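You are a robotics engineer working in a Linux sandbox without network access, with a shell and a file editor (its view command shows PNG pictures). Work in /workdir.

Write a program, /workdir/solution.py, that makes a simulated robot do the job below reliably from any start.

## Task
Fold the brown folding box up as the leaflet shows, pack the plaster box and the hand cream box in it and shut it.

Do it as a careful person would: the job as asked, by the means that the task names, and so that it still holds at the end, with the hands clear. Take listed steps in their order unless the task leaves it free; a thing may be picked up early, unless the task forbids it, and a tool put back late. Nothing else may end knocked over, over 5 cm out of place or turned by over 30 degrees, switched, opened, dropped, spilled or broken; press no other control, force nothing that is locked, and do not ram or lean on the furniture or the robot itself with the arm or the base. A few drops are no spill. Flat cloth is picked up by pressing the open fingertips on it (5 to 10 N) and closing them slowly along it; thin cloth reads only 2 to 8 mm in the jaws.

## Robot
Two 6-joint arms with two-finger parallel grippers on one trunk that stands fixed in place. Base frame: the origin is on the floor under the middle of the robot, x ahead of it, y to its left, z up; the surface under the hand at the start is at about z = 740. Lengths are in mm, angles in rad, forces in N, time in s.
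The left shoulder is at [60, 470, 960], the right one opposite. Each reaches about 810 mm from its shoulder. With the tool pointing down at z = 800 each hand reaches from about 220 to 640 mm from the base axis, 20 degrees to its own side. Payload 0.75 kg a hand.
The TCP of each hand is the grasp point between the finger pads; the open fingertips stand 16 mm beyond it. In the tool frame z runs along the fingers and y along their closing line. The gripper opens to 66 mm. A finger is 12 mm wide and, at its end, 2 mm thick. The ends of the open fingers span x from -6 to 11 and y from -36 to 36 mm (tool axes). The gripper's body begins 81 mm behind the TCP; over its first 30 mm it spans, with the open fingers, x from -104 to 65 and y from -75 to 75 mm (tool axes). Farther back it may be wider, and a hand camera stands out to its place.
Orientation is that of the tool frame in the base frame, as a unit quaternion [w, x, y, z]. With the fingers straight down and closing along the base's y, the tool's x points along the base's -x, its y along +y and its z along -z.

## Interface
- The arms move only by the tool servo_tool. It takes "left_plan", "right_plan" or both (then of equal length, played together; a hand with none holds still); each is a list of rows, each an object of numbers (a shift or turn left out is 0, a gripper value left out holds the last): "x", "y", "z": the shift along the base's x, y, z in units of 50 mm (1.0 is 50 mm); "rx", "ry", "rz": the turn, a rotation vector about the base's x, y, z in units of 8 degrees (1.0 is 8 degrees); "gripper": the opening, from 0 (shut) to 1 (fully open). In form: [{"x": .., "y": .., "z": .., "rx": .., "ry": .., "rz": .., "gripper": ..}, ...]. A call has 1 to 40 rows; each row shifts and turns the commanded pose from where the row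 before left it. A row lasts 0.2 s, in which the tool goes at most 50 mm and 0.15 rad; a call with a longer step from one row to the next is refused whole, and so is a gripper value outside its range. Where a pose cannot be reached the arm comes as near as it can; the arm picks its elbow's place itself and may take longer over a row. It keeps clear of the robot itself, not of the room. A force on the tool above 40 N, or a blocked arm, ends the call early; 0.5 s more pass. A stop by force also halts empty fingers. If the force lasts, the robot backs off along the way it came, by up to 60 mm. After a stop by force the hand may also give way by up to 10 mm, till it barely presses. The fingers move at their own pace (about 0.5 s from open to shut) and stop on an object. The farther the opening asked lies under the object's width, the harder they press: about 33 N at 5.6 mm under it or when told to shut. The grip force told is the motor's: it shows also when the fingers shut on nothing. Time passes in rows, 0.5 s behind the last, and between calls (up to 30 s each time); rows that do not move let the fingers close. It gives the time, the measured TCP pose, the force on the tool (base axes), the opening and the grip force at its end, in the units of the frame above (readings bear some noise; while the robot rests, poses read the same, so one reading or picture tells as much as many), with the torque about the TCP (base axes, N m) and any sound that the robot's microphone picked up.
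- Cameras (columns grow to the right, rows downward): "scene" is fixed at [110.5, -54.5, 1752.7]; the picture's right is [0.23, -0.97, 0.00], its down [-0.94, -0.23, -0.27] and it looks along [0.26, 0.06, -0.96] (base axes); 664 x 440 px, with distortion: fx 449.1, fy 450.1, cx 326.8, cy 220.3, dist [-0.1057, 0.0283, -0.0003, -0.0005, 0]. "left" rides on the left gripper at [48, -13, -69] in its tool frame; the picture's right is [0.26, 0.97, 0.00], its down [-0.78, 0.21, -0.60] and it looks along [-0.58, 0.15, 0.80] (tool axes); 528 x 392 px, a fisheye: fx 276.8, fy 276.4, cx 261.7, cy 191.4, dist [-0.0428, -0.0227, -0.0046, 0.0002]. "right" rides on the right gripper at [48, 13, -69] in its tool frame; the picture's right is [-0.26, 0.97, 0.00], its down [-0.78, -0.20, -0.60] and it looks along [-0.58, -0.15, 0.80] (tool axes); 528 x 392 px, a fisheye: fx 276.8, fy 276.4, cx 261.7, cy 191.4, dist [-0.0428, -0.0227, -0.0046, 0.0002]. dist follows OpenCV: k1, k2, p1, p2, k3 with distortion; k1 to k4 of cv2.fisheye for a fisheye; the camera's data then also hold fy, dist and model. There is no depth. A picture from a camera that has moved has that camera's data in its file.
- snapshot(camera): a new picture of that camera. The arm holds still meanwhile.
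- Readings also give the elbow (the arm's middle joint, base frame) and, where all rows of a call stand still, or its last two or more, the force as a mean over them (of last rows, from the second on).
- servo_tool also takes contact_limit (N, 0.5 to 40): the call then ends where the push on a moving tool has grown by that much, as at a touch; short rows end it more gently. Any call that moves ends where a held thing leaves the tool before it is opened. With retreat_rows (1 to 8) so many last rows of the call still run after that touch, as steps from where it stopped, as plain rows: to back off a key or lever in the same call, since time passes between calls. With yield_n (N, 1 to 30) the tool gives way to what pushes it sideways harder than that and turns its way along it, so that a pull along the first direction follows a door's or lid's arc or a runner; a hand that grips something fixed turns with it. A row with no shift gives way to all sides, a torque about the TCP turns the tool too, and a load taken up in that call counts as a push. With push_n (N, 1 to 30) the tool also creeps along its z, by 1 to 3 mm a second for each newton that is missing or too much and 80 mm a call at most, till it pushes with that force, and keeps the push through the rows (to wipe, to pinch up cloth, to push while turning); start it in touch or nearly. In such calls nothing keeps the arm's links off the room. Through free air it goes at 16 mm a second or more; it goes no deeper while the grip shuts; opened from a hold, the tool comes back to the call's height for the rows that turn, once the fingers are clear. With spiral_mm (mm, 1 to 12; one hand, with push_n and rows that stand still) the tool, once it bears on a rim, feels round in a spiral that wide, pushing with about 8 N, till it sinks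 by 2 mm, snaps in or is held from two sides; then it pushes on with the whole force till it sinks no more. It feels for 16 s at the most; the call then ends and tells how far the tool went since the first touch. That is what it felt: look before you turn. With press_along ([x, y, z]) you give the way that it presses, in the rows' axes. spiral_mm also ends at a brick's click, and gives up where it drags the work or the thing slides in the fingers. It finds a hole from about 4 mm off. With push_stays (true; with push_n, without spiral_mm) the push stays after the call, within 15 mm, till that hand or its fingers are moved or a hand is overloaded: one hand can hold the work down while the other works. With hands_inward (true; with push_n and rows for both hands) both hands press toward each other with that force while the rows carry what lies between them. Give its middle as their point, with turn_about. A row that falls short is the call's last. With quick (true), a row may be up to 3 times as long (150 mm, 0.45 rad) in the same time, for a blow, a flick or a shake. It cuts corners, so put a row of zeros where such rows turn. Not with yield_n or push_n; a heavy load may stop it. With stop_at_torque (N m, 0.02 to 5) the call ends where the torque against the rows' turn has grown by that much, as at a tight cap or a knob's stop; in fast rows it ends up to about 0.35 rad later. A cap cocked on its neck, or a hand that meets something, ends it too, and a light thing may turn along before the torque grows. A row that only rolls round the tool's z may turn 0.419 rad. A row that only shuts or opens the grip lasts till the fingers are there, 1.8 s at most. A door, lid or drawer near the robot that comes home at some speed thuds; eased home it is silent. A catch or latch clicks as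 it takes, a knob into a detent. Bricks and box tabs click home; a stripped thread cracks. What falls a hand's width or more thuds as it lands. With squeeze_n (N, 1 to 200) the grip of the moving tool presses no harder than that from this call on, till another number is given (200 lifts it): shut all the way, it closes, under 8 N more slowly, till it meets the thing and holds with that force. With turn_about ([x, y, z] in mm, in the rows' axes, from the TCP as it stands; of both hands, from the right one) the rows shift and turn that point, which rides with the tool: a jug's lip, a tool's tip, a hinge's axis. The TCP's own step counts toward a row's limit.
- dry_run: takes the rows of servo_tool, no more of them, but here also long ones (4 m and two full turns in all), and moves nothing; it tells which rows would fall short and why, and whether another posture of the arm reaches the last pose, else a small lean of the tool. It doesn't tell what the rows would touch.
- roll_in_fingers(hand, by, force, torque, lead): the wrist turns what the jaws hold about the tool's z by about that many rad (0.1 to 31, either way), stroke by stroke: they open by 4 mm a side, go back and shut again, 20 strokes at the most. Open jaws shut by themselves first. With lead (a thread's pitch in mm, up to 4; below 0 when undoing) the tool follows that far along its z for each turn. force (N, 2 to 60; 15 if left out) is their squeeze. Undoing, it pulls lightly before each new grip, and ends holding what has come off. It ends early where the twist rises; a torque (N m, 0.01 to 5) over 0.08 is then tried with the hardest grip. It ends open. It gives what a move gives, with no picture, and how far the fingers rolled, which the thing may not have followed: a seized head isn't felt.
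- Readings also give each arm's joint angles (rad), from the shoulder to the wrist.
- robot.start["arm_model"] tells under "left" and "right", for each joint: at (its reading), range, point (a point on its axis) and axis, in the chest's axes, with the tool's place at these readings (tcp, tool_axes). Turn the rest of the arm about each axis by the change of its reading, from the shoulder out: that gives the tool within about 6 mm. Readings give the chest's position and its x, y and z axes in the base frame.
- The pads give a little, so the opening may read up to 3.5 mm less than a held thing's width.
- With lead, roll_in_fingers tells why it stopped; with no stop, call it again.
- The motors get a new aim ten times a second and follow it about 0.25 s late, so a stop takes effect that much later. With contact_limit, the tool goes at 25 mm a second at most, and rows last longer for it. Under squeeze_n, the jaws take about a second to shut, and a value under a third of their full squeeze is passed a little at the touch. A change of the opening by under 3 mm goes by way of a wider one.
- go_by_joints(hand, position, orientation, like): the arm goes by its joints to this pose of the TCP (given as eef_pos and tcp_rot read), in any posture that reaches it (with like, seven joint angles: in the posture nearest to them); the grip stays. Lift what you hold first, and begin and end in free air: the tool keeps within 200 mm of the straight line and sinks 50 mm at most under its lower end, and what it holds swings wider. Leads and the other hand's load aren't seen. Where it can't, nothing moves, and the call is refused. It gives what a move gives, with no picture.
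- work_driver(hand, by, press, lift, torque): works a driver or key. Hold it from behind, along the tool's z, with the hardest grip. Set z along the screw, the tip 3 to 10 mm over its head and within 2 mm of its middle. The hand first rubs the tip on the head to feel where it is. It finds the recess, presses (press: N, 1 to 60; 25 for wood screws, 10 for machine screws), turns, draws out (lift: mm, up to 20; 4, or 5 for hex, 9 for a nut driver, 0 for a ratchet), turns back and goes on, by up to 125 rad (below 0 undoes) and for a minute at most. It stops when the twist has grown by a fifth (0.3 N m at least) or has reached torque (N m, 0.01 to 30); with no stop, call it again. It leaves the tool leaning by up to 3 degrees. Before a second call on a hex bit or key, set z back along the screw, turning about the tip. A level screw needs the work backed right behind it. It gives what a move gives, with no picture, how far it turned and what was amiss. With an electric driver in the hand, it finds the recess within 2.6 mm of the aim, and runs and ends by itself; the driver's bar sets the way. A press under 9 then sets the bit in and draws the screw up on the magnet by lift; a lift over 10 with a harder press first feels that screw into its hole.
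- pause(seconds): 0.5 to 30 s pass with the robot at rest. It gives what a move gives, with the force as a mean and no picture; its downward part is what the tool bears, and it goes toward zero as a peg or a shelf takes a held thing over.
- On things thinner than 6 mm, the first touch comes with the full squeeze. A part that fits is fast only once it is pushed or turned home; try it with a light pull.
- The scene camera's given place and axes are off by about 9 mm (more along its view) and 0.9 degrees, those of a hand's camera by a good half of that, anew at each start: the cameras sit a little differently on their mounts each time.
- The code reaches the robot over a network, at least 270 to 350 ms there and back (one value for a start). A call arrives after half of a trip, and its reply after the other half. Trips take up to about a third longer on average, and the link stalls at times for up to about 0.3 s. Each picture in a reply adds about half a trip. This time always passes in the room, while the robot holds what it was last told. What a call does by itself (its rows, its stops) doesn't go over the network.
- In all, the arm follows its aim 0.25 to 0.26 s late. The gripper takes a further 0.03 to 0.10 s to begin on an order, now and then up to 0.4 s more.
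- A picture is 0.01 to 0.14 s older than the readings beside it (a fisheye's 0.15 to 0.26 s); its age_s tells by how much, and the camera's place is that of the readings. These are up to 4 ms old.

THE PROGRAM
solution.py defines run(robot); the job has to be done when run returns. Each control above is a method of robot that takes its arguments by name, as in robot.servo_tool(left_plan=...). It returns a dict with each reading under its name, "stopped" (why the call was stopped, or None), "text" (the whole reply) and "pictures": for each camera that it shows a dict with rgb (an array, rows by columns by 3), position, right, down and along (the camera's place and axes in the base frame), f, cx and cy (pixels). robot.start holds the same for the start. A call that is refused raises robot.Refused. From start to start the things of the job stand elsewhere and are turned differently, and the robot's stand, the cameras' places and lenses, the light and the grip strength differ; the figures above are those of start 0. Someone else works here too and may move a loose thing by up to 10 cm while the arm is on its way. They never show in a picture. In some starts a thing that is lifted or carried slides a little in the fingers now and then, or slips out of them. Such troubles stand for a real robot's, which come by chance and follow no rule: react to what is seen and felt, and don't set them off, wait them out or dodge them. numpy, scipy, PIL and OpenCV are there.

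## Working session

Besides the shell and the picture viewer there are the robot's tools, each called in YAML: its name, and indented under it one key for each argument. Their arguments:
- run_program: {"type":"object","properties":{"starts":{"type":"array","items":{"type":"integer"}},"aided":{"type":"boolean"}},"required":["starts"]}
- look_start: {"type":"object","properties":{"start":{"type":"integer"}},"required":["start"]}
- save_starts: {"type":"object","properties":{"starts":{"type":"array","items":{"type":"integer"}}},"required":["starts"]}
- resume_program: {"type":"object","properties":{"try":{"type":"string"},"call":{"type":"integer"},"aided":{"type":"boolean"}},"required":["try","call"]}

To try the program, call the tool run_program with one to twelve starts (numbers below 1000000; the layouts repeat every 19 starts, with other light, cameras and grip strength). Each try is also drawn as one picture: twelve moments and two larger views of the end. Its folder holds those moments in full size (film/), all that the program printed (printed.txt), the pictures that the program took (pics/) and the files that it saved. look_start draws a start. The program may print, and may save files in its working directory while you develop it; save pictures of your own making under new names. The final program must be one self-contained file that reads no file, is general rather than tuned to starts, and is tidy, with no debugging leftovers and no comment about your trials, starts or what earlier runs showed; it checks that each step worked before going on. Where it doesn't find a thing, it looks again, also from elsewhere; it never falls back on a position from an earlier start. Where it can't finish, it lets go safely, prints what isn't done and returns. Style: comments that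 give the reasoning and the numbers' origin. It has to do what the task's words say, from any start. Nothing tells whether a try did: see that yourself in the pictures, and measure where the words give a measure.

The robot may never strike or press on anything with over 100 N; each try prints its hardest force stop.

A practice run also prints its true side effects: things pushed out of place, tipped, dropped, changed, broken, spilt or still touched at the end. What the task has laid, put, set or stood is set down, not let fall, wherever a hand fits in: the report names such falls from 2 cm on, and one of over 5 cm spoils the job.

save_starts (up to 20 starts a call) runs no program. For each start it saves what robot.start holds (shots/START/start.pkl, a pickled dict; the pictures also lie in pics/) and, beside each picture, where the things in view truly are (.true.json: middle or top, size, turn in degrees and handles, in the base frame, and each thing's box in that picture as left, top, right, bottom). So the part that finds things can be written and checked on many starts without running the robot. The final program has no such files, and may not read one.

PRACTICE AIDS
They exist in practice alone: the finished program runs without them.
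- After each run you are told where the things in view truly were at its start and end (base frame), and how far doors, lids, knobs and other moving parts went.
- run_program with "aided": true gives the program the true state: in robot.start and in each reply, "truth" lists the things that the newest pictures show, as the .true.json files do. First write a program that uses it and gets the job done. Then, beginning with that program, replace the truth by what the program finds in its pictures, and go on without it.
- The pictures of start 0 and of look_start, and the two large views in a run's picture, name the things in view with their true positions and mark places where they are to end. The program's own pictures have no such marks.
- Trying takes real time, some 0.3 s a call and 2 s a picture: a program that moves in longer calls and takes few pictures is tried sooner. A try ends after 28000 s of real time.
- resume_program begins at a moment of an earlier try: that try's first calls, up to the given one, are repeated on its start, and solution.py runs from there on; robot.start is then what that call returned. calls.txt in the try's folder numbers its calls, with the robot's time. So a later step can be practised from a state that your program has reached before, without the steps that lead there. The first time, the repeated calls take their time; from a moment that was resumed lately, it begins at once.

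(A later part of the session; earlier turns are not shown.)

```bash
cd /workdir; cat src/f_fold.py | head -260
```

```text
from e_eyes import *
# ---------------------------------------------------------------- folding

# A crease that is held for this long keeps 0.6 of its angle, so 155 degrees leave a right angle.
SETTING = 8
# From this angle of the lid on, its flap and wings reach into the box and hold it.
TUCKED = 72
AHEAD = np.array([0, 1.0, 0])


class Folder(Observer):
    """The steps of the leaflet. The left hand works at the lid's end, the right at the front."""

    def other(self, arm):
        return self.right if arm is self.left else self.left

    def along_with_box(self, goal, point):
        """The Points that take a hand along while the box goes to a new place."""
        points = []
        for self.box in self.box.toward(goal, 7):
            points.append(point())
        return points

    def slide_blank(self, goal):
        """Both hands press on the flat blank and slide it. They lean as far as their reach needs."""
        def on(arm, z, force=SLACK):
            return self.at((0, 140 * arm.side - 20, z), axes[arm], 40, force=force)

        axes = dict.fromkeys(self.arms, tool(0))
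        for arm in self.arms:
            distance = np.linalg.norm((on(arm, 0).place - arm.shoulder)[:2])
            axes[arm] = tool(0, max(distance - 560, 0) / 3.6, -50 * arm.side - self.box.state["yaw"])
        self.follow({arm: arm.path(on(arm, 70), on(arm, 16)) for arm in self.arms})
        stages = [[on(arm, 5) for arm in self.arms]]
        stages += self.along_with_box(goal, lambda: [on(arm, 5, -8 * UP) for arm in self.arms])
        self.follow({arm: arm.path(*points, step=7) for arm, points in zip(self.arms, zip(*stages))},
                    touching=True)

    def slide_tray(self, goal):
        """One hand takes the box by its near side and slides it."""
        arm = self.left if self.box.state["y"] > 140 else self.right

        def grip(z=25, opening=0):
            return self.at((1 - HALF_X, 0, z), self.facing(arm, 20), opening)

        self.stand_by(*self.arms)
        self.move(arm, grip(90, 40), grip(25, 40), step=15)
        self.push(arm, grip())
        self.push(arm, *self.along_with_box(goal, grip), step=7)
        self.push(arm, grip(25, 40))

    def centre(self, share=1.0, x=BENCH["x"]):
        """Bring the box to its working place, if it can be to within this share of the leeway."""
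        goal = BENCH | {"x": x}
        for allowed in 4 * [share] + 3 * [1.0]:
            if all(abs(self.box.state[key] - goal[key]) < allowed * LEEWAY[key] for key in goal):
                return
            if self.box.state["near side"] > 80:
                self.slide_tray(goal)
            else:
                self.slide_blank(goal)
            self.stand_by(*self.arms)
            self.survey()
        raise Trouble("the box does not slide to where both hands reach it")

    def hold(self, arm, x, y, force=16, height=80):
        """Press the floor on the table with both fingertips."""
        axes = self.facing(arm, 15 if arm is self.left else 28)
        self.move(arm, *self.rise(arm, height), self.at((x, y, height), axes),
                  self.at((x, y, 15), axes))
        self.push(arm, self.at((x, y, 3), axes), Point(force=force * arm.downward()))

    def braced(self, arm, *points, step=3):
        """A push during which the holding hand leans against it, so that the box stays put."""
        holder, path = self.other(arm), arm.path(*points, step=step)
        brace = [holder.goal._replace(force=np.r_[-0.65 * point.force[:2], holder.goal.force[2]])
                 for point in path]
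        self.follow({arm: path, holder: brace}, touching=True)

    def around(self, hinge, outward, axes):
        """Gives Points for the outer fingertip by its angle and radius about a crease of the floor.

        It presses toward the crease and pulls along the arc; the hand leans out by `lean`.
        """
        hinge, outward = np.r_[hinge, 0.5], np.r_[outward, 0.0]

        def point(angle, radius, press=0, pull=0, lean=5, lift=0, opening=JAW):
            radial = outward * cosd(angle) + UP * sind(angle)
            along = UP * cosd(angle) - outward * sind(angle)
            return self.at(hinge + radius * radial + lift * UP,
                           turn(np.cross(UP, outward) * np.radians(lean)) @ axes,
                           opening, outward, pull * along - press * radial)

        return point

    def pry(self, arm, point, radii, angles, press, pull):
        """Lift a flat panel by the friction of a fingertip that is pressed against its edge."""
        width = radii[0]
        self.move(arm, point(0, width + 6, lift=80), point(0, width + 6, lift=10))
        self.braced(arm, point(0, width + 6), point(0, width + 6, 0, -3), point(0, width, 4, -3),
                    point(0, width, press, -3))
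        self.braced(arm, *[point(angle, radius, press, pull)
                           for angle, radius in zip(angles, radii)], step=width / 15)
        self.wait(3)
        self.braced(arm, point(angles[-1], radii[-1]), point(angles[-1] - 5, width + 10), step=10)

    def loosen_side(self, k):
        """Bend a flat side up, so that a finger gets under it."""
        arm, name = self.left, SIDE_NAME[k] + " side"
        for _ in range(3):
            self.hold(self.right, -20 * k, 5, 20)
            self.survey(("left", "scene"))
            self.pry(arm, self.around((k * HALF_X, 28), (k, 0), self.facing(arm, 3)),
                     [WALL] * 7, np.linspace(4, 42, 7), 14, 5)
            self.survey(("left", "scene"), {name: 18})
            if self.box.state[name] > 8:
                return
            if k < 0:
                # The finger may have caught the table's edge instead of the card's.
                self.stand_by(*self.arms)
                self.centre(0.4, BENCH["x"] + 16)
        raise Trouble(f"the fingertip slips off the {name}")

    def raise_side(self, k):
        """Step 2. The side is folded over to its stop, from where it springs back to upright."""
        arm, name = self.left, SIDE_NAME[k] + " side"
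        if self.box.state[name] < 12:
            self.loosen_side(k)
            self.hold(self.right, -20 * k, -25, height=15)
            start = 16
        else:
            self.hold(self.right, -20 * k, -25)
            self.survey(("left", "scene"))
            start = min(self.box.state[name], 70)
        point = self.around((k * HALF_X, 50), (k, 0), self.facing(arm, 15))

        def under(angle, touch=1):
            # The edge now lies 11 mm up the finger's pad, which leans by 12 degrees.
            x, z = WALL * cosd(angle) + 1.5 * sind(angle) - 2.3, WALL * sind(angle) - 11
            return point(np.degrees(np.arctan2(z, x)), np.hypot(x, z) + 7 * (1 - touch),
                         touch * np.interp(angle, [10, 30, 60], [8, 6, 0]),
                         touch * min(4, (angle - start) / 3), lean=8)

        if arm.goal.place[2] > TABLE + 70:
            self.move(arm, point(0, WALL + 8, lift=80))
        self.braced(arm, under(start, 0), step=8)
        self.braced(arm, *[under(angle) for angle in np.linspace(start, 75, 9)], step=4)
        self.braced(arm, *[point(angle, 40, 0, np.interp(angle, [130, 160], [5, 12]), lift=1,
                                 lean=np.interp(angle, [90, 130, 160], [8, 5, 0]))
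                           for angle in np.linspace(85, 156, 6)], step=4)
        lowest = arm.goal.place[2]
        for _ in range(3):
            short = arm.pose()[0][2] - lowest
            if short > 1 and arm.force()[2] < 28:
                self.push(arm, Point(arm.goal.place - min(short, 6) * UP))
        self.wait(SETTING)
        self.braced(arm, point(100, 45), point(90, 90), step=10)
        self.stand_by(*self.arms)
        self.survey(expected={name: 94, SIDE_NAME[k] + " front ear": -30,
                              SIDE_NAME[k] + " back ear": -30})
        self.require(name, 88, 104)

    def fold_ear(self, k, e):
        """Step 3. One finger sweeps the ear in; then the jaws pinch it against its side."""
        arm = self.left if e > 0 else self.right
        name = f"{SIDE_NAME[k]} {END_NAME[e]} ear"
        axes = self.facing(arm, 26 if name == "far front ear" else 18)
        self.hold(self.other(arm), 18 * k, -5 - 20 * e)
        self.survey((arm.name, "scene"))

        def point(angle, radius, z, opening, finger, shift=(0, 0)):
            x, y = np.add(shift, (88 - radius * sind(angle), EAR_Y + radius * cosd(angle)))
            return self.at((k * x, e * y, z), axes, opening, (k * finger, 0, 0))

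        def sweep(angle, opening, radius=45, z=9):
            # Pushed higher up, the ear would tilt the side and dig into the floor.
            return point(angle, radius, z, opening, 1, (0, 5))

        def pinch(angle, opening, radius=38, z=29, inward=0):
            return point(angle, radius, z, opening, -1, (-inward, 0))

        if self.box.state[name] < 45:
            behind = np.clip(self.box.state[name] - 20, -65, -30)
            self.move(arm, sweep(behind, JAW, 60, 80), sweep(behind, JAW, 60))
            self.push(arm, sweep(0, JAW), sweep(25, 50), *[sweep(a, 30) for a in (50, 75, 100)],
                      step=8)
            self.wait(5)
            self.move(arm, sweep(70, 30), sweep(35, 30, 62), pinch(32, 44, 68), step=15)
        else:
            self.move(arm, pinch(32, 44, 68, 80), pinch(32, 44, 68))
        self.push(arm, pinch(105, 44), step=10)
        self.push(arm, pinch(106, 37), pinch(120, 33), step=30)
        self.push(arm, pinch(132, 28, 36, inward=2), pinch(143, 23, 36, inward=3), step=30)
        self.wait(SETTING)
        self.move(arm, pinch(125, 32, 36, inward=3), pinch(100, 39), pinch(75, 39),
                  pinch(70, 39, z=85), step=20)
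        self.stand_by(*self.arms)
        self.survey(expected={name: 86, SIDE_NAME[k] + " side": 91})
        self.require(name, 76, 100)

    def raise_front(self):
        """Step 4. The inner wall is bent up first, so that a finger gets under it."""
        arm = self.right
        point = self.around((0, -HALF_Y), (0, -1), tool(0))
        angles = np.linspace(4, 46, 8)
        for _ in range(5):
            # The panels buckle as they rise, so their edge comes nearer. Under a harder press the
            # crease behind the wall's top would give before the one in front of it, and then
            # the tabs would end above the floor.
            self.pry(arm, point, 110 - angles ** 2 / 200, angles, 9, 3)
            self.survey(("right", "scene"), {"wall top": 10})
            if self.box.state["wall top"] > 12:
                break
        else:
            raise Trouble("the fingertip slips off the inner wall")
        self.braced(arm, point(2, 120, lean=15), point(2, 120, lean=15, opening=20), step=10)
        self.braced(arm, *[point(angle, 102 - 12 * sind(angle), 4 * cosd(angle) ** 2, 2, lean=15,
                                 opening=20) for angle in np.linspace(2, 88, 9)], step=6)
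        self.wait(3)
        self.survey(("right", "scene"), {"front wall": 75, "wall top": 25})
        self.move(arm, self.astride(-124, 104, 20), self.astride(-124, 134, 20), step=15)
        self.require("front wall", 55, 100)
        self.box.state |= {"front wall": 36, "wall top": 22, "inner wall": 0}

    def astride(self, y, z, opening, lean=15, finger=AHEAD):
        """A Point with the fingers in line across the front wall."""
        return self.at((0, y, z), tool(0, lean, 90), opening, finger)

    def roll_front(self):
        """Step 5. One finger rolls the inner wall over the ears; the other backs the front wall."""
        arm, point = self.right, self.astride
        if self.box.state["wall top"] + self.box.state["inner wall"] < 60:
            self.move(arm, point(-180, 134, 10), point(-180, 45, 10), step=15)
            self.push(arm, point(-119, 66, 10), point(-80, 75, 10), step=6)
            # Of the two creases the first has to give first: the finger starts close to them.
            for angle, radius, opening, force in ((25, 22, 16, 7), (50, 26, 29, 5), (70, 31, 42, 2),
                                                  (90, 37, 52, 0)):
                radial, along = rot_x(-angle) @ UP, self.box.axes() @ rot_x(-angle) @ AHEAD
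                _, y, z = (0, -74, 53) + radius * radial
                self.braced(arm, point(y, z, opening)._replace(force=force * along), step=5)
            self.push(arm, point(-40, 41, 48), step=8)
        else:
            # It has been rolled before and has sprung out again.
            self.move(arm, *[point(-150, z, 44, 50, -AHEAD) for z in (100, 33)], step=15)
            self.push(arm, point(-100, 34, 44, 50, -AHEAD), point(-75, 40, 38, 50, -AHEAD))
            self.push(arm, point(-58, 55, 25, 40)._replace(force=-6 * UP), step=2)
            self.push(arm, point(-46, 47, 33, 18), step=2)
        # The box is let go, so that it centres itself between the closing fingers.
        self.move(self.left, Point(force=SLACK), self.at((0, 65, 85), self.facing(self.left, 15)))
        self.stand_by(self.left)
        self.box.state |= {"front wall": 90, "wall top": 80, "inner wall": 99}
        self.heard = ""
        # The tabs scrape over the floor. They jam unless the grip is low and the tray hangs in it.
        for stage in ((-42, 30, 40, 8), (-46, 20, 36, 2), (-52, 11, 27, 2), (-58, 12, 20, 3),
                      (-62, 15, 15, 4), (-69, 18, 2, 4)):
            self.push(arm, point(*stage), step=8)

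    def seat_tabs(self):
        """The fingers slide down the wall that they pinch and drag the two tabs into their slots."""
        arm = self.right
```

```bash
cd /workdir; cat dev/lg dev/lf; A=92 B=106 W=260 dev/lg 095_start100 | cut -c1-330
```

```text
#!/bin/bash
# lg [run glob] [drop regex] : trimmed logs
g=${1:-$(ls /workdir/runs | tail -1 | cut -c1-3)}
for d in /workdir/runs/$g*; do echo "## $d"; grep -v -E "^[0-9]+ (${2:-zzz})" $d/log.txt | awk -v a=${A:-0} -v b=${B:-9999} '$1>=a && $1<=b' | sed 's/ w66//g' | cut -c1-${W:-190} | tail -${N:-200}; tail -3 $d/printed.txt | cut -c1-200; done
#!/bin/bash
/workdir/dev/lg "$@" | sed -E 's/\[[LR]\([^)]*\)\] ?//; s/ L\([^)]*\) e\([^)]*\) F\([^)]*\) R/ R/; s/stopped in row.*left the.*/stop/' | awk 'NF>2'
## /workdir/runs/095_start100
93    cal err [-1.9 -5.3  0.2] 233/234 153/154 145/146 109/110 108/109 130/131 130/132 109/110 104/110 164/164 189/189 134/136 120/121 143/145 84/85 78/80 57/64
93    off [ 0.4  0.1 -0.5  0.2  0.5 -0. ] [ 0.6 -0.   0.1 -2.6  0.6  0.7]
94 == MARK 0 lay the blank out t=149
95 hold:69 R(19,2,13) e(-1,-1,0) F(-3,-4,2) 
96 hold:71 R(21,3,5) e(1,1,3) F(3,5,24) w65 
98    see err [-1.8 -5.1  0.1] 107/108 158/159
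99 pry:99 L(-113,31,13) e(0,0,-1) F(0,-1,1) w64 [R(4,7,25)] 
100 pry:100 L(-106,32,3) e(1,1,0) F(-19,3,1) g5 R(20,3,5) e(1,1,3) F(18,11,27) w65 
101 pry:102 L(-104,30,11) e(-11,-1,-28) F(0,0,1) w64 R(22,0,6) e(2,-2,4) F(2,0,2) w65 box(394,76,2,0) ! stopped in row 4 (right hand): the force on the tool passed its limit at 40 N (the readings are from after the stop); the commande
101 TROUBLE Trouble('stopped in row 4 (right hand): the force on the tool passed its limit at 40 N (the readings are from after the  ['raise_side:128', 'loosen_side:113', 'pry:102', 'braced:78']
102 let_go:53 L(-104,30,11) e(0,0,0) F(0,1,2) w64 
103 let_go:55 L(-113,34,96) e(0,-1,-4) F(0,1,-2) w64 
104 let_go:53 R(22,0,6) e(0,0,0) F(0,0,1) 
105 let_go:55 R(20,-41,84) e(-1,1,-2) F(3,4,-2) 
Trying to raise the near side: stopped in row 4 (right hand): the force on the tool passed its limit at 40 N (the readings are from after the stop); the commanded pose is now the measured one.
```

```bash
cd /workdir; for d in runs/095_start*; do echo $d; grep -E "pry:100|hold:71" $d/log.txt | head -6 | grep -E "pry:100 L" | cut -c1-140; done; sed -n 260,460p src/f_fold.py
```

```text
runs/095_start100
100 pry:100 L(-106,32,3) e(1,1,0) F(-19,3,1) w66 g5 R(20,3,5) e(1,1,3) F(18,11,27) w65 
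115 pry:100 L(-106,33,4) e(1,2,0) F(-21,7,2) w66 g4 R(22,1,4) e(3,0,3) F(13,3,26) w65 
runs/095_start101
97 pry:100 L(-105,32,3) e(2,1,0) F(-18,4,0) w66 R(20,2,5) e(1,1,3) F(13,5,26) w65 
120 pry:100 L(105,33,1) e(-2,2,-2) F(26,-5,1) w66 R(-21,2,5) e(-1,1,3) F(-12,-1,26) w66 
runs/095_start102
85 pry:100 L(-106,32,3) e(0,1,0) F(-20,6,1) w66 g6 R(21,2,3) e(1,0,1) F(16,8,25) w66 
108 pry:100 L(105,31,3) e(-2,0,0) F(20,-2,3) w66 g6 R(-20,1,4) e(1,0,2) F(-10,2,21) w66 
runs/095_start103
106 pry:100 L(-107,31,3) e(-1,0,0) F(-21,1,4) w66 R(21,2,3) e(1,0,2) F(17,10,27) w64 
129 pry:100 L(104,28,5) e(-2,-3,2) F(18,-2,7) w66 R(-19,2,4) e(1,1,2) F(-9,5,20) w66 
runs/095_start104
91 pry:100 L(-105,33,1) e(1,2,-2) F(-20,5,0) w66 R(22,3,6) e(2,1,4) F(19,9,26) w66 
106 pry:100 L(-105,32,1) e(1,1,-3) F(-20,3,1) w66 R(24,4,5) e(4,1,4) F(19,10,28) w66 
runs/095_start105
121 pry:100 L(-106,32,3) e(0,1,0) F(-22,6,3) w66 R(20,1,2) e(0,-1,1) F(14,6,23) w64 box(391,84,1,0)
144 pry:100 L(105,30,3) e(-2,-1,0) F(23,-3,4) w66 R(-18,2,3) e(1,0,1) F(-6,1,23) w65 g4 
runs/095_start106
124 pry:100 L(-106,31,4) e(1,0,1) F(-20,6,7) w66 g5 R(20,2,4) e(0,-1,2) F(13,5,29) w64 
147 pry:100 L(105,30,4) e(-2,-1,1) F(19,-2,2) w66 g5 R(-19,1,4) e(1,1,3) F(-12,2,21) w66 g4 
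runs/095_start107
106 pry:100 L(-107,31,4) e(0,0,1) F(-20,2,0) w66 g4 R(20,4,3) e(0,2,1) F(18,8,29) w65 
129 pry:100 L(105,31,4) e(-2,0,1) F(21,-4,3) w66 g5 R(-20,3,3) e(0,1,2) F(-8,4,21) w66 g4 
runs/095_start108
106 pry:100 L(-105,31,3) e(2,0,0) F(-19,4,3) w66 g4 R(20,3,5) e(1,1,3) F(15,5,26) w64 
129 pry:100 L(105,31,3) e(-1,0,0) F(24,-4,2) w66 g4 R(-18,3,5) e(2,1,3) F(-11,2,21) w66 g3 
runs/095_start109
97 pry:100 L(-107,32,1) e(0,1,-2) F(-20,4,2) w66 R(21,2,4) e(1,0,2) F(13,4,24) w66 
120 pry:100 L(105,30,5) e(-2,-1,2) F(20,-1,6) w66 R(-19,2,4) e(1,1,2) F(-9,3,23) w66 
runs/095_start110
91 pry:100 L(-106,30,3) e(0,-1,0) F(-19,3,2) w66 R(20,3,4) e(0,1,2) F(16,9,28) w66 
114 pry:100 L(104,31,2) e(-2,0,-1) F(19,1,3) w66 R(-19,3,4) e(1,1,2) F(-9,2,20) w66 
runs/095_start314
127 pry:100 L(-107,32,3) e(0,1,0) F(-18,2,0) w66 g6 R(22,3,3) e(2,0,2) F(18,8,28) w65 
150 pry:100 L(105,30,3) e(-1,-1,0) F(24,-3,4) w66 g6 R(-20,2,3) e(1,-1,2) F(-11,0,21) w66 
        arm = self.right
        self.push(arm, self.astride(-70, 4, 2, 2))
        force = 10
        for _ in range(5):
            if self.heard.count("click") < 2:
                self.push(arm, Point(force=force * arm.downward()))
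                self.wait(3)
                # They slide at about the force of the grip; 27 N stay well under the robot's stop.
                force += np.clip(27 - arm.force()[2], 0, 6)
        self.push(arm, Point(force=SLACK))
        return self.heard.count("click") >= 2

    def lock_front(self):
        """The end of step 5. The wall is squeezed again and again, until the tabs are home."""
        arm, point = self.right, self.astride
        for _ in range(6):
            # Three layers of card between the jaws mean that the tabs are over their slots.
            if arm.width() < 3 * CARD + 0.5 and self.seat_tabs():
                break
            opening = arm.width() + 4
            self.push(arm, point(opening / 2 - 75, 14, opening, 2), Point(),
                      point(opening / 2 - 75, 9 if 16 < opening < 29 else 12, opening, 2))
            self.push(arm, point(-69, 14, 2, 3), Point())
        else:
            self.move(arm, *[point(-50, z, JAW, 2) for z in (12, 14, 16, 110)], step=10)
            raise Trouble("the tabs have not clicked")
        self.move(arm, *[point(-60, z, 26, 2) for z in (12, 14, 16, 110)], step=10)
        self.stand_by(arm)
        self.box.state |= {name: 90 for name in HINGES if name.endswith(("side", "ear"))}
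        self.survey(expected={"front wall": 90})
        self.require("front wall", 82, 98)

    def fold_front(self):
        """Steps 4 and 5, from wherever they have got to."""
        if self.box.state["front wall"] < 80:
            self.hold(self.left, 0, 20, 18)
            self.survey(("right", "scene"))
            if self.box.state["front wall"] < 30:
                self.raise_front()
            self.roll_front()
        else:
            self.move(self.right, self.astride(-60, 90, 26, 2), self.astride(-60, 14, 26, 2), step=15)
        self.lock_front()

    def hold_front(self):
        """Press on the top of the front wall, leaning away from the lid."""
        arm = self.right

        def point(z, press=0):
            return self.at((0, -70, z), self.facing(arm, 45), force=-press * UP)

        self.move(arm, *self.rise(arm, 70), point(70))
        self.push(arm, point(59), point(59, 14))

    def raise_back(self):
        """Step 6. The right hand tips the tray, so that the left gets under the far end of the lid."""
        arm, holder = self.left, self.right

        def grip(tilt=0, opening=3, z=22, press=0):
            return self.at([0, -78, tilt / 6] + rot_x(tilt) @ [0, 5, z], tool(0, tilt, 90), opening,
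                           force=-press * UP)

        def sweep(angle, radius, z=2):
            return self.at((0, HALF_Y + radius * cosd(angle), z + radius * sind(angle)),
                           self.facing(arm, 33), 50)

        self.move(holder, grip(0, 36, 80), grip(0, 36), step=15)
        self.push(holder, grip())
        self.push(holder, grip(6), grip(12))
        # The edge is now 60 mm up, so the fingers can stay above what lies on the table there.
        self.move(arm, sweep(24, 300), sweep(7, 255), sweep(8, 224), step=15)
        self.push(arm, sweep(14, 226), step=10)
        self.push(holder, grip(6), grip(press=10))
        self.push(arm, *[sweep(angle, 222) for angle in range(30, 101, 10)], step=12)
        self.wait(3)
        self.move(arm, sweep(80, 226), sweep(60, 226), sweep(45, 226), step=20)
        self.push(holder, grip(), grip(0, 36))
        self.move(holder, grip(0, 36, 80))
        self.hold_front()
        # With the back wall stopped by the ears, the lid's own crease gives.
        self.push(arm, *[sweep(angle, 222) for angle in range(50, 91, 10)],
                  *[sweep(angle, 165, 54) for angle in range(100, 143, 7)], step=15)
        self.wait(SETTING)
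        self.move(arm, sweep(110, 170, 54), sweep(85, 222), sweep(60, 230), sweep(60, 300), step=20)
        self.box.state |= {"back wall": 47, "lid": 27}
        self.stand_by(arm)
        self.survey(expected={"back wall": 47, "lid": 27})
        self.require("back wall", 35, 70)
        self.require("lid", 12, 45)

    def twist(self, name, grip, angles, approach, opening):
        """Grip a panel of the raised lid and turn it through these angles about its crease."""
        arm = self.left
        if not self.right.goal.force.any():
            self.hold_front()
        self.move(arm, grip(angles[0], approach, opening))
        self.survey(expected={key: self.box.state[key] for key in ("back wall", "lid")})
        self.move(arm, grip(angles[0], approach, opening), grip(angles[0], 0, opening), step=20)
        self.push(arm, Point(opening=0))
        if arm.width() < 0.8:
            raise Trouble(f"the fingers have missed the {name}")
        self.push(arm, *[grip(angle) for angle in angles], step=8)
        self.wait(SETTING)
        if arm.width() < 0.8:
            raise Trouble(f"the {name} has slipped out of the fingers")
        rest = 0.61 * angles[-1]
        self.push(arm, grip(0.8 * angles[-1]), grip(rest), step=8)
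        self.push(arm, Point(opening=25))
        self.move(arm, grip(rest, approach, 25))
        self.stand_by(arm)

    def on_panel(self, name, angle, bent, place, slant, hand, opening):
        """A Point with a panel between the jaws, coming from the flap's end.

        Early in the panel's turn, the back wall and the lid are brought to the angles `bent`.
        """
        state = self.box.state
        changes = {key: np.interp(angle - state[name], [0, 55], [state[key], value])
                   for key, value in zip(("back wall", "lid"), bent)}
        axes, shift = self.box.but(changes | {name: angle}).frames()[name]
        jaws = axes @ rot_z(slant) @ np.array([[-hand, 0, 0], [0, 0, -1], [0, -hand, 0]])
        return Point(shift + axes @ np.r_[place, 0] - 3 * jaws[:, 0], jaws, opening, SLACK)

    def fold_wing(self, k):
        """Step 7. As the wing nears the lid, the hand slants to stay clear of that."""
        name = SIDE_NAME[k] + " wing"

        def grip(angle, out=0, opening=0):
            # The hand pushes the flap aside, which is easy as long as it meets the flap's edge.
            slant = np.interp(angle, [80, 140, 158, 163], [10, 26, 31, 40])
            # In line with the back wall the lid would snap through, so it is kept well bent.
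            return self.on_panel(name, angle, (45.5, 41), (118 * k, 233 + out), -k * slant, k, opening)

        self.twist(name, grip, np.r_[np.linspace(self.box.state[name], 158, 16), 163], 110, 50)
        self.survey(expected={"back wall": 45, "lid": 25, "flap": -39, name: 93})
        # Once a wing is half way in, it hardly shows in any outline.
        self.require(name, 60, 125)

    def fold_flap(self):
        """The rest of step 7. The lid is bent back a little, to make room for the hand."""
        def grip(angle, out=0, opening=0):
            return self.on_panel("flap", angle, (42, 18), (0, 288 + out), max(angle, 0) / 4, 1, opening)

        self.twist("flap", grip, np.linspace(self.box.state["flap"], 100, 14), 65, JAW)
        self.survey(expected={"back wall": 38, "lid": 24, "flap": 56})
        self.require("flap", 0)

    def before(self, y, z, press=0, lean=47):
        """A Point for the right hand as it reaches in low from the front."""
        return self.at((0, y, z), self.facing(self.right, lean), force=-press * UP)

    def tuck_flap(self):
        """One left finger keeps the back wall up while the other lowers the lid."""
        arm, helper, before = self.left, self.right, self.before

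        def behind(y, z, lean):
            return self.at((0, y, z), tool(0, lean, -90), finger=AHEAD - UP)

        # The right fingertips keep the box from sliding away.
        self.move(helper, before(-100, 70), before(-95, 38, lean=42), before(-83, 38, lean=42),
                  step=15)
        self.move(arm, behind(300, 200, 40), behind(225, 44, 55), step=20)
        self.push(arm, behind(95, 44, 55), step=8)
        self.push(arm, behind(80, 44, 45), behind(80, 44, 38), behind(80, 44, 32))
        self.box.state["back wall"] = 90
        self.survey(("right", "scene"), {"lid": 64, "flap": 56})
        self.require("lid", 55, TUCKED)
        y, z = HALF_Y - LID * sind(self.box.state["lid"]), 54.5 + LID * cosd(self.box.state["lid"])
        arc = [before(y - 4 - 31 * sind(angle), z + 31 * cosd(angle))
               for angle in np.linspace(100, 183, 9)]
        self.move(helper, before(-115, 52), before(-115, z + 5), arc[0], step=20)
        # The flap has to point back at the hinge to pass behind the front wall.
        self.push(helper, *arc)
        self.follow({helper: helper.path(before(-62, 68), step=4),
                     arm: arm.path(behind(80, 43, 27), behind(80, 42, 23), step=1.5)}, touching=True)
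        self.move(helper, before(-100, 75), step=10)
        self.survey(("right", "scene"), {"lid": 78, "flap": 96})
        self.require("lid", TUCKED)
        self.push(arm, behind(80, 42, 18), behind(80, 42, 14))

    def shut(self):
        """Step 8. Pressed home, the lid is held by the friction of its wings and its flap."""
        arm, helper, before = self.left, self.right, self.before
        if self.box.state["lid"] < TUCKED:
            self.tuck_flap()
        self.move(helper, before(-90, 90), before(-58, 85))
        self.push(helper, before(-58, 58), before(-58, 58, 1.5))
        self.box.state |= {"back wall": 89, "lid": 92, "flap": 88}
        self.move(arm, Point(arm.goal.place + self.box.axes() @ (0, 30, 45)), step=10)
        self.wait(SETTING)
        self.stand_by(*self.arms)
        self.survey(expected={"lid": 92, "flap": 88})
        self.require("lid", 84)
        # A flap that has missed the inside would now lie flat on the front wall and stick out.
        self.require("flap", 40)
```

```bash
cd /workdir; cat src/g_pack.py src/h_job.py
```

```text
from f_fold import *
# ---------------------------------------------------------------- the goods

# The room that the blank and the right hand's fingers need in front of the box, in its axes.
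ELBOW_ROOM = np.array([(160, -130, 0), (100, -200, 0), (30, -225, 0),
                       (-30, -225, 0), (-100, -200, 0), (-160, -130, 0)])
# Goods are carried just above the box's walls.
CARRY = 70
# From this far back along the fingers, the hand's camera sees all of a good.
HOVER = 110
# In the box, goods come down clear of the raised lid and are then slid this far toward it.
SLIDE = 8
# What stands on the table and is not known is taken to be this high.
UNKNOWN_HEIGHT = 100

# How the right hand takes a good: it leans along the good's x, and grips this far from its middle.
Grip = namedtuple("Grip", "lean shift")


def cells(points):
    """The rows and columns of PLAN that points lie in."""
    index = np.rint((points - PLAN[0, 0])[..., :2] / CELL).astype(int)
    return tuple(np.moveaxis(np.clip(index, 0, np.array(PLAN.shape[:2]) - 1), -1, 0))


def hand_points(point):
    """Points on the fingers, the camera and the body of a hand."""
    half = point.opening / 2
    side = [(x, half + 2 + 0.37 * h, -h) for h in range(0, 71, 10)
            for x in (-2 - 0.44 * h, 3, 8 + 0.3 * h)]
    side += [(42, 26, -80), (62, 26, -80), (28, 75, -97), (-28, 75, -97), (-104, 21, -104)]
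    return point.place + np.r_[side, np.multiply(side, (1, -1, 1))] @ point.axes.T


def on_good(good, grip, gap, lift=0, back=0):
    """The Point with a good between the fingers, or above that, or back along the fingers."""
    axes = good.axes() @ tool(0, grip.lean)
    return Point(good.to_base([grip.shift, 0, 8 + lift]) - axes @ [3, 0, back], axes,
                 min(good.size[1] + 2 * gap, JAW), SLACK)


def holding(good, grip, lift):
    """The same, with the fingers left as they are."""
    return on_good(good, grip, 0, lift)._replace(opening=None)


class Packer(Folder):
    """Finding, picking up and setting down the goods, all with the right hand."""

    def __init__(self, robot):
        super().__init__(robot)
        self.goods = [Good(name, size) for name, size in GOODS.items()]
        self.bare = np.zeros(PLAN.shape[:2], np.uint8)

    def chart(self):
        """Find the goods, and map where nothing else stands on the grey table."""
        for good in self.goods:
            self.seek(good, self.right)
        for view in [self.look("scene"), *self.overlook(self.right, 200)]:
            known = cv2.dilate(sum(view.draw(thing) for thing in (self.box, *self.goods)),
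                               np.ones((11, 11), np.uint8))
            grey = (abs(view.chroma) < 0.17 * view.light) & (view.light > 70)
            self.bare |= view.at(np.uint8(grey | (known > 0)), view.project(PLAN))
        self.bare = cv2.medianBlur(self.bare, 7)

    def heights(self, good):
        """How high everything but this good stands, for each point of PLAN."""
        heights = np.where(self.bare, 0.0, UNKNOWN_HEIGHT)
        for thing in (self.box, *self.goods):
            if thing is not good:
                middle, half = thing.rim()[:2]
                np.maximum.at(heights, cells(middle), middle[:, 2] + abs(half[:, 2]) - TABLE)
        return cv2.dilate(heights, np.ones((3, 3), np.uint8))

    def plan(self, good, spots):
        """Choose a grip, and one of the spots, given as (cost, pose) with the cheapest first.

        The cost is about the millimetres by which the hand would graze something.
        """
        heights = self.heights(good) + TABLE

        def cost(placed, grip, lift=0):
            points = (on_good(placed, grip, 0, CARRY), on_good(placed, grip, 0, back=HOVER),
                      on_good(placed, Grip(grip.lean, grip.shift + SLIDE), 0))
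            if not all(map(self.right.reaches, points)):
                return np.inf
            q = np.array([self.right.joints_for(point) for point in points])
            hand = hand_points(on_good(placed, grip, 6, lift))
            return (np.clip(heights[cells(hand)] - hand[:, 2], 0, 15).sum() / 10
                    + 100 * max(0.6 - q[:, 2].min(), abs(q[:, 5]).max() - 2.6, 0))

        picks = []
        for yaw, lean, shift in itertools.product((-90, 90), (10, 15, 20, 25, 30), (-0.2, -0.1, 0)):
            # A good is the same either way round, so the hand may lean toward either end.
            turned = good.but({"yaw": (good.state["yaw"] + 90) % 180 + yaw})
            grip = Grip(lean, shift * good.size[0])
            picks.append((cost(turned, grip) + lean / 10 - 10 * shift, turned, grip))
        picks.sort(key=lambda pick: pick[0])
        best = (np.inf,)
        for spot_cost, spot in spots:
            for pick_cost, turned, grip in picks:
                total = spot_cost + pick_cost
                if total >= best[0]:
                    break
                total += cost(good.but(spot), grip) + abs(spot["yaw"] - turned.state["yaw"]) / 60
                if total < best[0]:
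                    total += sum(cost(on_way, grip, CARRY) for on_way in turned.toward(spot, 5)[1:-1])
                if total < best[0]:
                    best = (total, turned.state["yaw"], grip, spot)
        if np.isinf(best[0]):
            raise OutOfReach(f"the {good.name} cannot be gripped where it lies")
        good.state["yaw"] = best[1]
        return best[2:]

    def draw_near(self, good):
        """Press on a good that lies too far off to be gripped, and drag it toward the shoulder."""
        arm, top = self.right, good.to_base([0, 0, good.size[2] + 3])
        away = unit((top - arm.shoulder) * (1, 1, 0))
        azimuth = np.degrees(np.arctan2(away[1], away[0]))
        self.move(arm, Point(top + 90 * UP, tool(azimuth, 40, azimuth), 20), Point(top + 12 * UP))
        self.push(arm, Point(top), Point(force=-6 * UP), Point(top - 50 * away))
        self.move(arm, *self.rise(arm, 150))
        self.seek(good, arm)

    def pinpoint(self, good):
        """Measure a good from near by. Tells whether it lay where it was thought to."""
        view, before = self.look("right"), dict(good.state)
        confirmed, in_view, _ = fit(good, [view], [(good.state, key, 8) for key in BENCH], 30)
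        if confirmed[0] < max(10, 0.6 * in_view[0]):
            score, pose = view.search(good)
            good.state |= pose
            if score < 0.7:
                self.seek(good, self.right)
            return False
        return all(abs(good.state[key] - before[key]) < 12 for key in before)

    def pick_up(self, good, spots):
        """Lift a good. Gives the grip, and the one of the spots that it was chosen for."""
        arm = self.right
        self.seek(good, arm)
        for _ in range(6):
            try:
                grip, spot = self.plan(good, spots)
            except OutOfReach:
                self.draw_near(good)
                continue
            self.move(arm, *self.rise(arm, 100), on_good(good, grip, 16, back=HOVER), Point())
            if self.pinpoint(good):
                self.move(arm, on_good(good, grip, 10, back=45), Point(), step=20)
                if self.pinpoint(good):
                    break
        else:
            raise Trouble(f"the hand cannot get over the {good.name}")
        self.move(arm, on_good(good, grip, 10, back=35), on_good(good, grip, 10), step=8)
        if arm.pose()[0][2] > arm.goal.place[2] + 8:
            raise Trouble(f"a finger has met something beside the {good.name}")
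        self.push(arm, Point(opening=15))
        if not good.size[2] - 4 < arm.width() < good.size[1] + 4:
            raise Trouble(f"the fingers have missed the {good.name}")
        self.carrying = True
        self.push(arm, holding(good, grip, CARRY), step=12)
        return grip, spot

    def bring(self, good, grip, spot):
        self.move(self.right, *[holding(held, grip, CARRY) for held in good.toward(spot, 9)], step=20)
        good.state |= spot

    def set_down(self, good, grip, slide=0):
        """Lower the good, slide it this far along its length and see where it has come to lie."""
        arm = self.right
        self.move(arm, holding(good, grip, 6), step=10)
        good.state |= zip("xyz", good.to_base([slide, 0, 0]))
        self.push(arm, holding(good, grip, 4), holding(good, grip, -2))
        self.carrying = False
        self.push(arm, Point(opening=min(arm.width() + 12, JAW)))
        self.move(arm, holding(good, grip, 45), step=10)
        self.move(arm, on_good(good, grip, 16, back=HOVER), Point())
        self.pinpoint(good)

    def clear_bench(self):
        """Set aside the goods that lie where the box is to be folded."""
        bench = self.box.but(BENCH)
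        needed = np.r_[self.box.rim()[0], bench.rim()[0], bench.to_base(ELBOW_ROOM)]
        free = np.ones_like(self.bare)
        cv2.fillConvexPoly(free, cv2.convexHull(np.int32(np.c_[cells(needed)[::-1]])), 0)
        # On a crowded table a corner may have to stay in that room, so the second round asks less.
        for share, good in itertools.product((1, 0.9), self.goods):
            if free[cells(good.rim()[0])].mean() >= share:
                continue
            # The leaflets stand at the back of the table, and they look as grey as it does.
            room = free & (self.heights(good) == 0) & (PLAN[..., 0] < 640)
            room = (cv2.distanceTransform(room, cv2.DIST_L2, 5)
                    - cv2.distanceTransform(1 - room, cv2.DIST_L2, 5)) * CELL
            places = PLAN[58:160:3, 70:215:3].reshape(-1, 3)
            far = np.linalg.norm(places - good.to_base([0, 0, 0]), axis=1) / 50
            spots = []
            for yaw in range(-60, 151, 15):
                outline = good.but({"x": 0, "y": 0, "yaw": yaw}).rim()[0]
                margins = np.minimum(room[cells(places[:, None] + outline)].min(axis=1), 25)
                spots += [(cost, {"x": x, "y": y, "yaw": yaw})
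                          for cost, (x, y, _) in zip(far - margins, places)]
            grip, spot = self.pick_up(good, sorted(spots, key=lambda spot: spot[0])[:1500])
            self.bring(good, grip, spot)
            self.set_down(good, grip)

    def is_packed(self, good):
        """Whether a good lies in the box and leaves room for the wings and the flap."""
        x, y, _ = self.box.from_base(good.rim()[0]).T
        return abs(x).max() < LID_X - 2 * CARD and -58 < y.min() and y.max() < HALF_Y

    def pack(self, good, x):
        """Lay a good lengthwise in the box, this far to the side, and well back from the front."""
        def spot():
            return dict(zip("xyz", self.box.to_base([x, 1, CARD])), yaw=self.box.state["yaw"] + 90)

        self.stand_by(*self.arms)
        self.survey()
        grip, aim = self.pick_up(good, [(0, spot())])
        self.bring(good, grip, aim)
        # Someone may have moved the box meanwhile.
        self.survey(("left", "scene"))
        if any(abs(value - aim[key]) > 8 for key, value in spot().items()):
            self.bring(good, grip, spot())
        self.set_down(good, grip, SLIDE)
        self.survey()
        if not self.is_packed(good):
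            raise Trouble(f"the {good.name} does not lie well in the box")
from g_pack import *
# ---------------------------------------------------------------- the job

TRIES = 4
# What a step is called, what does it, and the creases that a failed try may have left anywhere.
Step = namedtuple("Step", "words action arguments creases", defaults=((), ()))


class Job(Packer):
    """The steps in their order, each tried again if it fails."""

    def steps(self):
        cream, plaster = self.goods
        lid = ("back wall", "lid", "flap")
        steps = [Step("lay the blank out", self.prepare)]
        for k, name in SIDE_NAME.items():
            steps.append(Step(f"raise the {name} side", self.raise_side, (k,),
                              (name + " side", name + " front ear", name + " back ear")))
        for k, e in ((1, 1), (-1, 1), (-1, -1), (1, -1)):
            ear = f"{SIDE_NAME[k]} {END_NAME[e]} ear"
            steps.append(Step(f"fold the {ear} in", self.fold_ear, (k, e),
                              (ear, SIDE_NAME[k] + " side")))
        steps.append(Step("fold and lock the front wall", self.fold_front, (),
                          ("front wall", "wall top", "inner wall")))
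        steps.append(Step("raise the back wall", self.raise_back, (), lid))
        for k, name in SIDE_NAME.items():
            steps.append(Step(f"fold the {name} wing in", self.fold_wing, (k,), (*lid, name + " wing")))
        return steps + [Step("fold the flap in", self.fold_flap, (), lid),
                        Step("pack the hand cream box", self.pack, (cream, -38)),
                        Step("pack the plaster box", self.pack, (plaster, 27)),
                        Step("shut the lid", self.shut, (), lid)]

    def prepare(self):
        """Calibrate roughly, make room, bring the blank to its working place and calibrate there."""
        self.calibrate(4)
        self.chart()
        self.clear_bench()
        self.survey(("scene",))
        # The first fingertip needs a strip of table beside the near side.
        self.centre(0.4, BENCH["x"] + 6)
        self.calibrate(8)
        self.stand_by(*self.arms)

    def let_go(self):
        """Set down what is carried, stop pressing, open the fingers and draw both hands back."""
        for arm in self.arms:
            with contextlib.suppress(Trouble):
                if self.carrying and arm is self.right and arm.width() > 18:
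                    self.push(arm, Point(np.r_[arm.goal.place[:2], TABLE + 8]), step=8)
            if arm is self.right:
                self.carrying = False
            with contextlib.suppress(Trouble):
                self.push(arm, Point(opening=max(arm.width() + 10, 30) if arm.width() < 56 else JAW,
                                     force=SLACK))
                self.push(arm, Point(arm.goal.place - 90 * arm.goal.axes[:, 2]), step=10)

    def attempt(self, step, first):
        for tried in range(TRIES):
            try:
                if tried and not first:
                    self.stand_by(*self.arms)
                    self.survey(expected={name: self.box.state[name] for name in step.creases})
                if not first and self.box.state["lid"] < TUCKED:
                    self.centre()
                step.action(*step.arguments)
                return True
            except Trouble as trouble:
                print(f"Trying to {step.words}: {trouble}.")
                self.let_go()
        return False

    def work(self):
        steps = self.steps()
        for i, step in enumerate(steps):
            if not self.attempt(step, i == 0):
                print("Not done: " + "; ".join(step.words for step in steps[i:]) + ".")
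                break
        else:
            print("The box is folded, packed and shut.")
        with contextlib.suppress(Trouble):
            self.park(*self.arms)


def run(robot):
    Job(robot).work()
```

```bash
cd /workdir; grep -n "hold(self.right, -20" tmp/sol_092.py tmp/sol_085.py; grep -l "passed its limit" runs/09*/printed.txt runs/08[4-9]*/printed.txt; for d in runs/095_start*; do grep -E "pry:102 L" $d/log.txt | head -3 | cut -c1-150; grep -E "see.*NS" $d/log.txt | head -1 | cut -c1-200; done
```

```text
tmp/sol_092.py:918:            self.hold(self.right, -20 * k, 5, 20)
tmp/sol_092.py:936:            self.hold(self.right, -20 * k, -25, height=15)
tmp/sol_092.py:939:            self.hold(self.right, -20 * k, -25)
tmp/sol_085.py:918:            self.hold(self.right, -20 * k, 5, 20)
tmp/sol_085.py:936:            self.hold(self.right, -20 * k, -25, height=15)
tmp/sol_085.py:939:            self.hold(self.right, -20 * k, -25)
runs/095_start100/printed.txt
runs/095_start104/printed.txt
101 pry:102 L(-104,30,11) e(-11,-1,-28) F(0,0,1) w64 R(22,0,6) e(2,-2,4) F(2,0,2) w65 box(394,76,2,0) ! stopped in row 4 (right hand): the force on th
116 pry:102 L(-81,34,43) e(12,3,5) F(-6,-3,0) w65 g3 R(22,1,4) e(3,0,3) F(9,3,29) w65 NS=60
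139 pry:102 L(68,17,25) e(-25,-14,-13) F(5,-3,-2) w64 R(-21,1,5) e(1,0,3) F(-7,1,26) w66 NEAR(6, 'Lrail') FS=10
109    see err [-2.1 -5.8  0. ] NS 1/0~1 NFE -0/-0~1 NBE 2/0~1 111/111 111/113 174/177
98 pry:102 L(-89,32,42) e(4,1,3) F(-14,4,5) w66 R(20,1,5) e(1,0,3) F(5,1,22) w65 NS=46
121 pry:102 L(82,27,38) e(-11,-4,-1) F(9,-1,1) w66 R(-21,2,5) e(-1,1,3) F(-9,-1,29) w66 FS=57
213 pry:102 L(0,25,2) e(0,1,0) F(3,2,18) w66 R(-4,-104,72) e(-7,8,-3) F(-3,-7,1) w66 front=16 top=52 inner=14
102    see err [-4.9 -3.4  0.1] NS 25/24~2 65/66 151/156
86 pry:102 L(-89,31,43) e(4,0,4) F(-14,2,7) w66 g6 R(21,1,3) e(1,-1,2) F(6,-2,20) w66 NS=48
109 pry:102 L(66,20,25) e(-27,-11,-13) F(6,-5,-1) w64 R(-20,1,3) e(1,0,2) F(-7,1,22) w66 NEAR(6, 'Lrail') FS=11
201 pry:102 L(0,24,3) e(1,0,1) F(4,2,19) w66 R(-3,-107,72) e(-6,6,-3) F(-2,-7,0) w66 front=17 top=47 inner=14
90    see err [-4.7 -3.   0.1] NS 27/26~1 71/71 155/157
107 pry:102 L(-89,30,44) e(4,-1,5) F(-13,2,7) w66 R(20,2,3) e(0,0,2) F(8,1,28) w66 NS=49
130 pry:102 L(70,16,28) e(-23,-15,-11) F(4,-4,0) w66 R(-19,1,4) e(1,0,2) F(-4,7,28) w66 FS=10
232 pry:102 L(1,22,4) e(1,-1,1) F(0,4,26) w66 R(-3,-105,74) e(-6,8,-1) F(-3,-7,0) w66 front=22 top=44 inner=14
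111    see err [ 2.9 -1.   0.5] NS 27/26~1 66/71 162/162
92 pry:102 L(-105,33,2) e(-12,2,-36) F(-1,1,0) w66 R(22,3,6) e(2,1,4) F(0,-1,5) w66  ! stopped in row 3 (right hand): the force on the tool passed its
107 pry:102 L(-81,31,42) e(12,0,4) F(-6,0,2) w66 R(24,2,6) e(4,0,4) F(7,0,25) w66 NS=58 box(390,68,2,0)
130 pry:102 L(91,29,40) e(-2,-2,2) F(13,0,4) w66 R(-18,3,6) e(2,1,4) F(-6,4,27) w66 FS=45
100    see err [1.4 2.7 0.5] NS 1/1~1 NFE 0/0~1 NBE -0/0~2 101/102 109/110 197/198
122 pry:102 L(-88,32,45) e(5,1,6) F(-15,4,7) w66 R(21,0,2) e(1,-2,1) F(8,1,22) w64 NS=51
145 pry:102 L(90,30,42) e(-3,-1,3) F(15,0,5) w66 R(-19,2,2) e(1,0,1) F(-6,4,25) w66 g4 FS=46
238 pry:102 L(0,22,3) e(1,-1,1) F(0,5,22) w66 R(-6,-100,74) e(-9,13,-1) F(-3,-4,0) w66 
126    see err [-1.9 -5.1 -0.4] NS 28/28~1 75/75 169/169
125 pry:102 L(-92,31,41) e(1,0,2) F(-17,4,6) w66 g5 R(21,1,4) e(1,-1,2) F(4,-4,22) w64 NS=43
148 pry:102 L(89,28,40) e(-4,-3,1) F(12,-1,4) w66 g4 R(-20,1,4) e(1,0,3) F(-8,2,28) w66 g4 FS=48
240 pry:102 L(1,23,4) e(2,-1,2) F(5,0,26) w66 R(-8,-100,72) e(-11,12,-2) F(-3,-4,-1) w66 
129    see err [-0.4 -4.  -0. ] NS 23/23~1 69/70 151/151
107 pry:102 L(-79,33,47) e(14,2,8) F(-7,-1,3) w65 g2 R(20,3,3) e(1,1,1) F(7,1,23) w65 NS=62
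130 pry:102 L(91,31,41) e(-2,0,2) F(15,0,4) w66 g5 R(-20,3,3) e(0,1,1) F(-7,1,28) w66 g4 FS=44
222 pry:102 L(0,23,3) e(1,-1,1) F(-1,6,23) w66 R(-8,-101,72) e(-11,12,-3) F(-3,-5,0) w66 top=8 inner=-2
111    see err [-1.8 -2.8  0.2] NS 36/35~1 68/69 156/156
107 pry:102 L(-89,31,42) e(4,0,3) F(-15,3,6) w66 g4 R(20,3,5) e(1,1,3) F(5,-1,22) w64 NS=46
130 pry:102 L(65,20,24) e(-28,-11,-15) F(5,-6,-2) w64 R(-18,3,5) e(2,1,3) F(-10,2,22) w66 g4 NEAR(3, 'Lrail') FS=11
223 pry:102 L(1,23,3) e(1,-1,0) F(2,2,17) w65 R(-9,-101,71) e(-12,12,-4) F(-5,-5,1) w66 
111    see err [-2.4 -2.1  0.4] NS 25/25~1 79/80 147/150
98 pry:102 L(-82,32,42) e(11,1,4) F(-7,-1,1) w66 R(21,1,4) e(1,-1,2) F(9,4,21) w66 NS=60
121 pry:102 L(90,29,42) e(-3,-2,3) F(16,-1,4) w66 R(-20,2,4) e(1,1,2) F(-4,7,29) w66 FS=44
213 pry:102 L(0,24,4) e(1,0,2) F(-2,8,23) w66 R(-8,-102,72) e(-11,11,-3) F(-4,-4,-1) w66 top=9
102    see err [ 4.8 -5.1 -0.6] NS 34/33~2 62/62 164/165
92 pry:102 L(-89,30,42) e(4,-1,3) F(-14,3,6) w66 R(20,2,4) e(1,0,2) F(9,0,27) w66 NS=45
115 pry:102 L(70,15,29) e(-23,-16,-10) F(3,-3,-1) w66 R(-19,3,4) e(1,1,2) F(-2,9,27) w66 FS=11
217 pry:102 L(1,22,3) e(1,-1,1) F(3,1,23) w65 R(-7,-102,72) e(-10,11,-3) F(-4,-4,0) w65 
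96    see err [ 1.1 -8.6 -1.1] NS 26/25~1 73/73 165/165
128 pry:102 L(-89,32,43) e(4,1,4) F(-15,3,8) w66 g7 R(21,2,3) e(1,-1,2) F(3,-5,21) w66 NS=48
151 pry:102 L(66,17,25) e(-27,-14,-14) F(3,-2,-1) w64 R(-19,2,3) e(1,-1,2) F(-8,-1,24) w66 NEAR(5, 'Lrail') FS=11
243 pry:102 L(0,22,2) e(0,-1,0) F(-2,6,23) w66 R(-8,-100,73) e(-11,13,-2) F(-3,-5,2) w66 
132    see err [-2.8 -3.6 -0.3] NS 26/26~1 80/80 151/158
```

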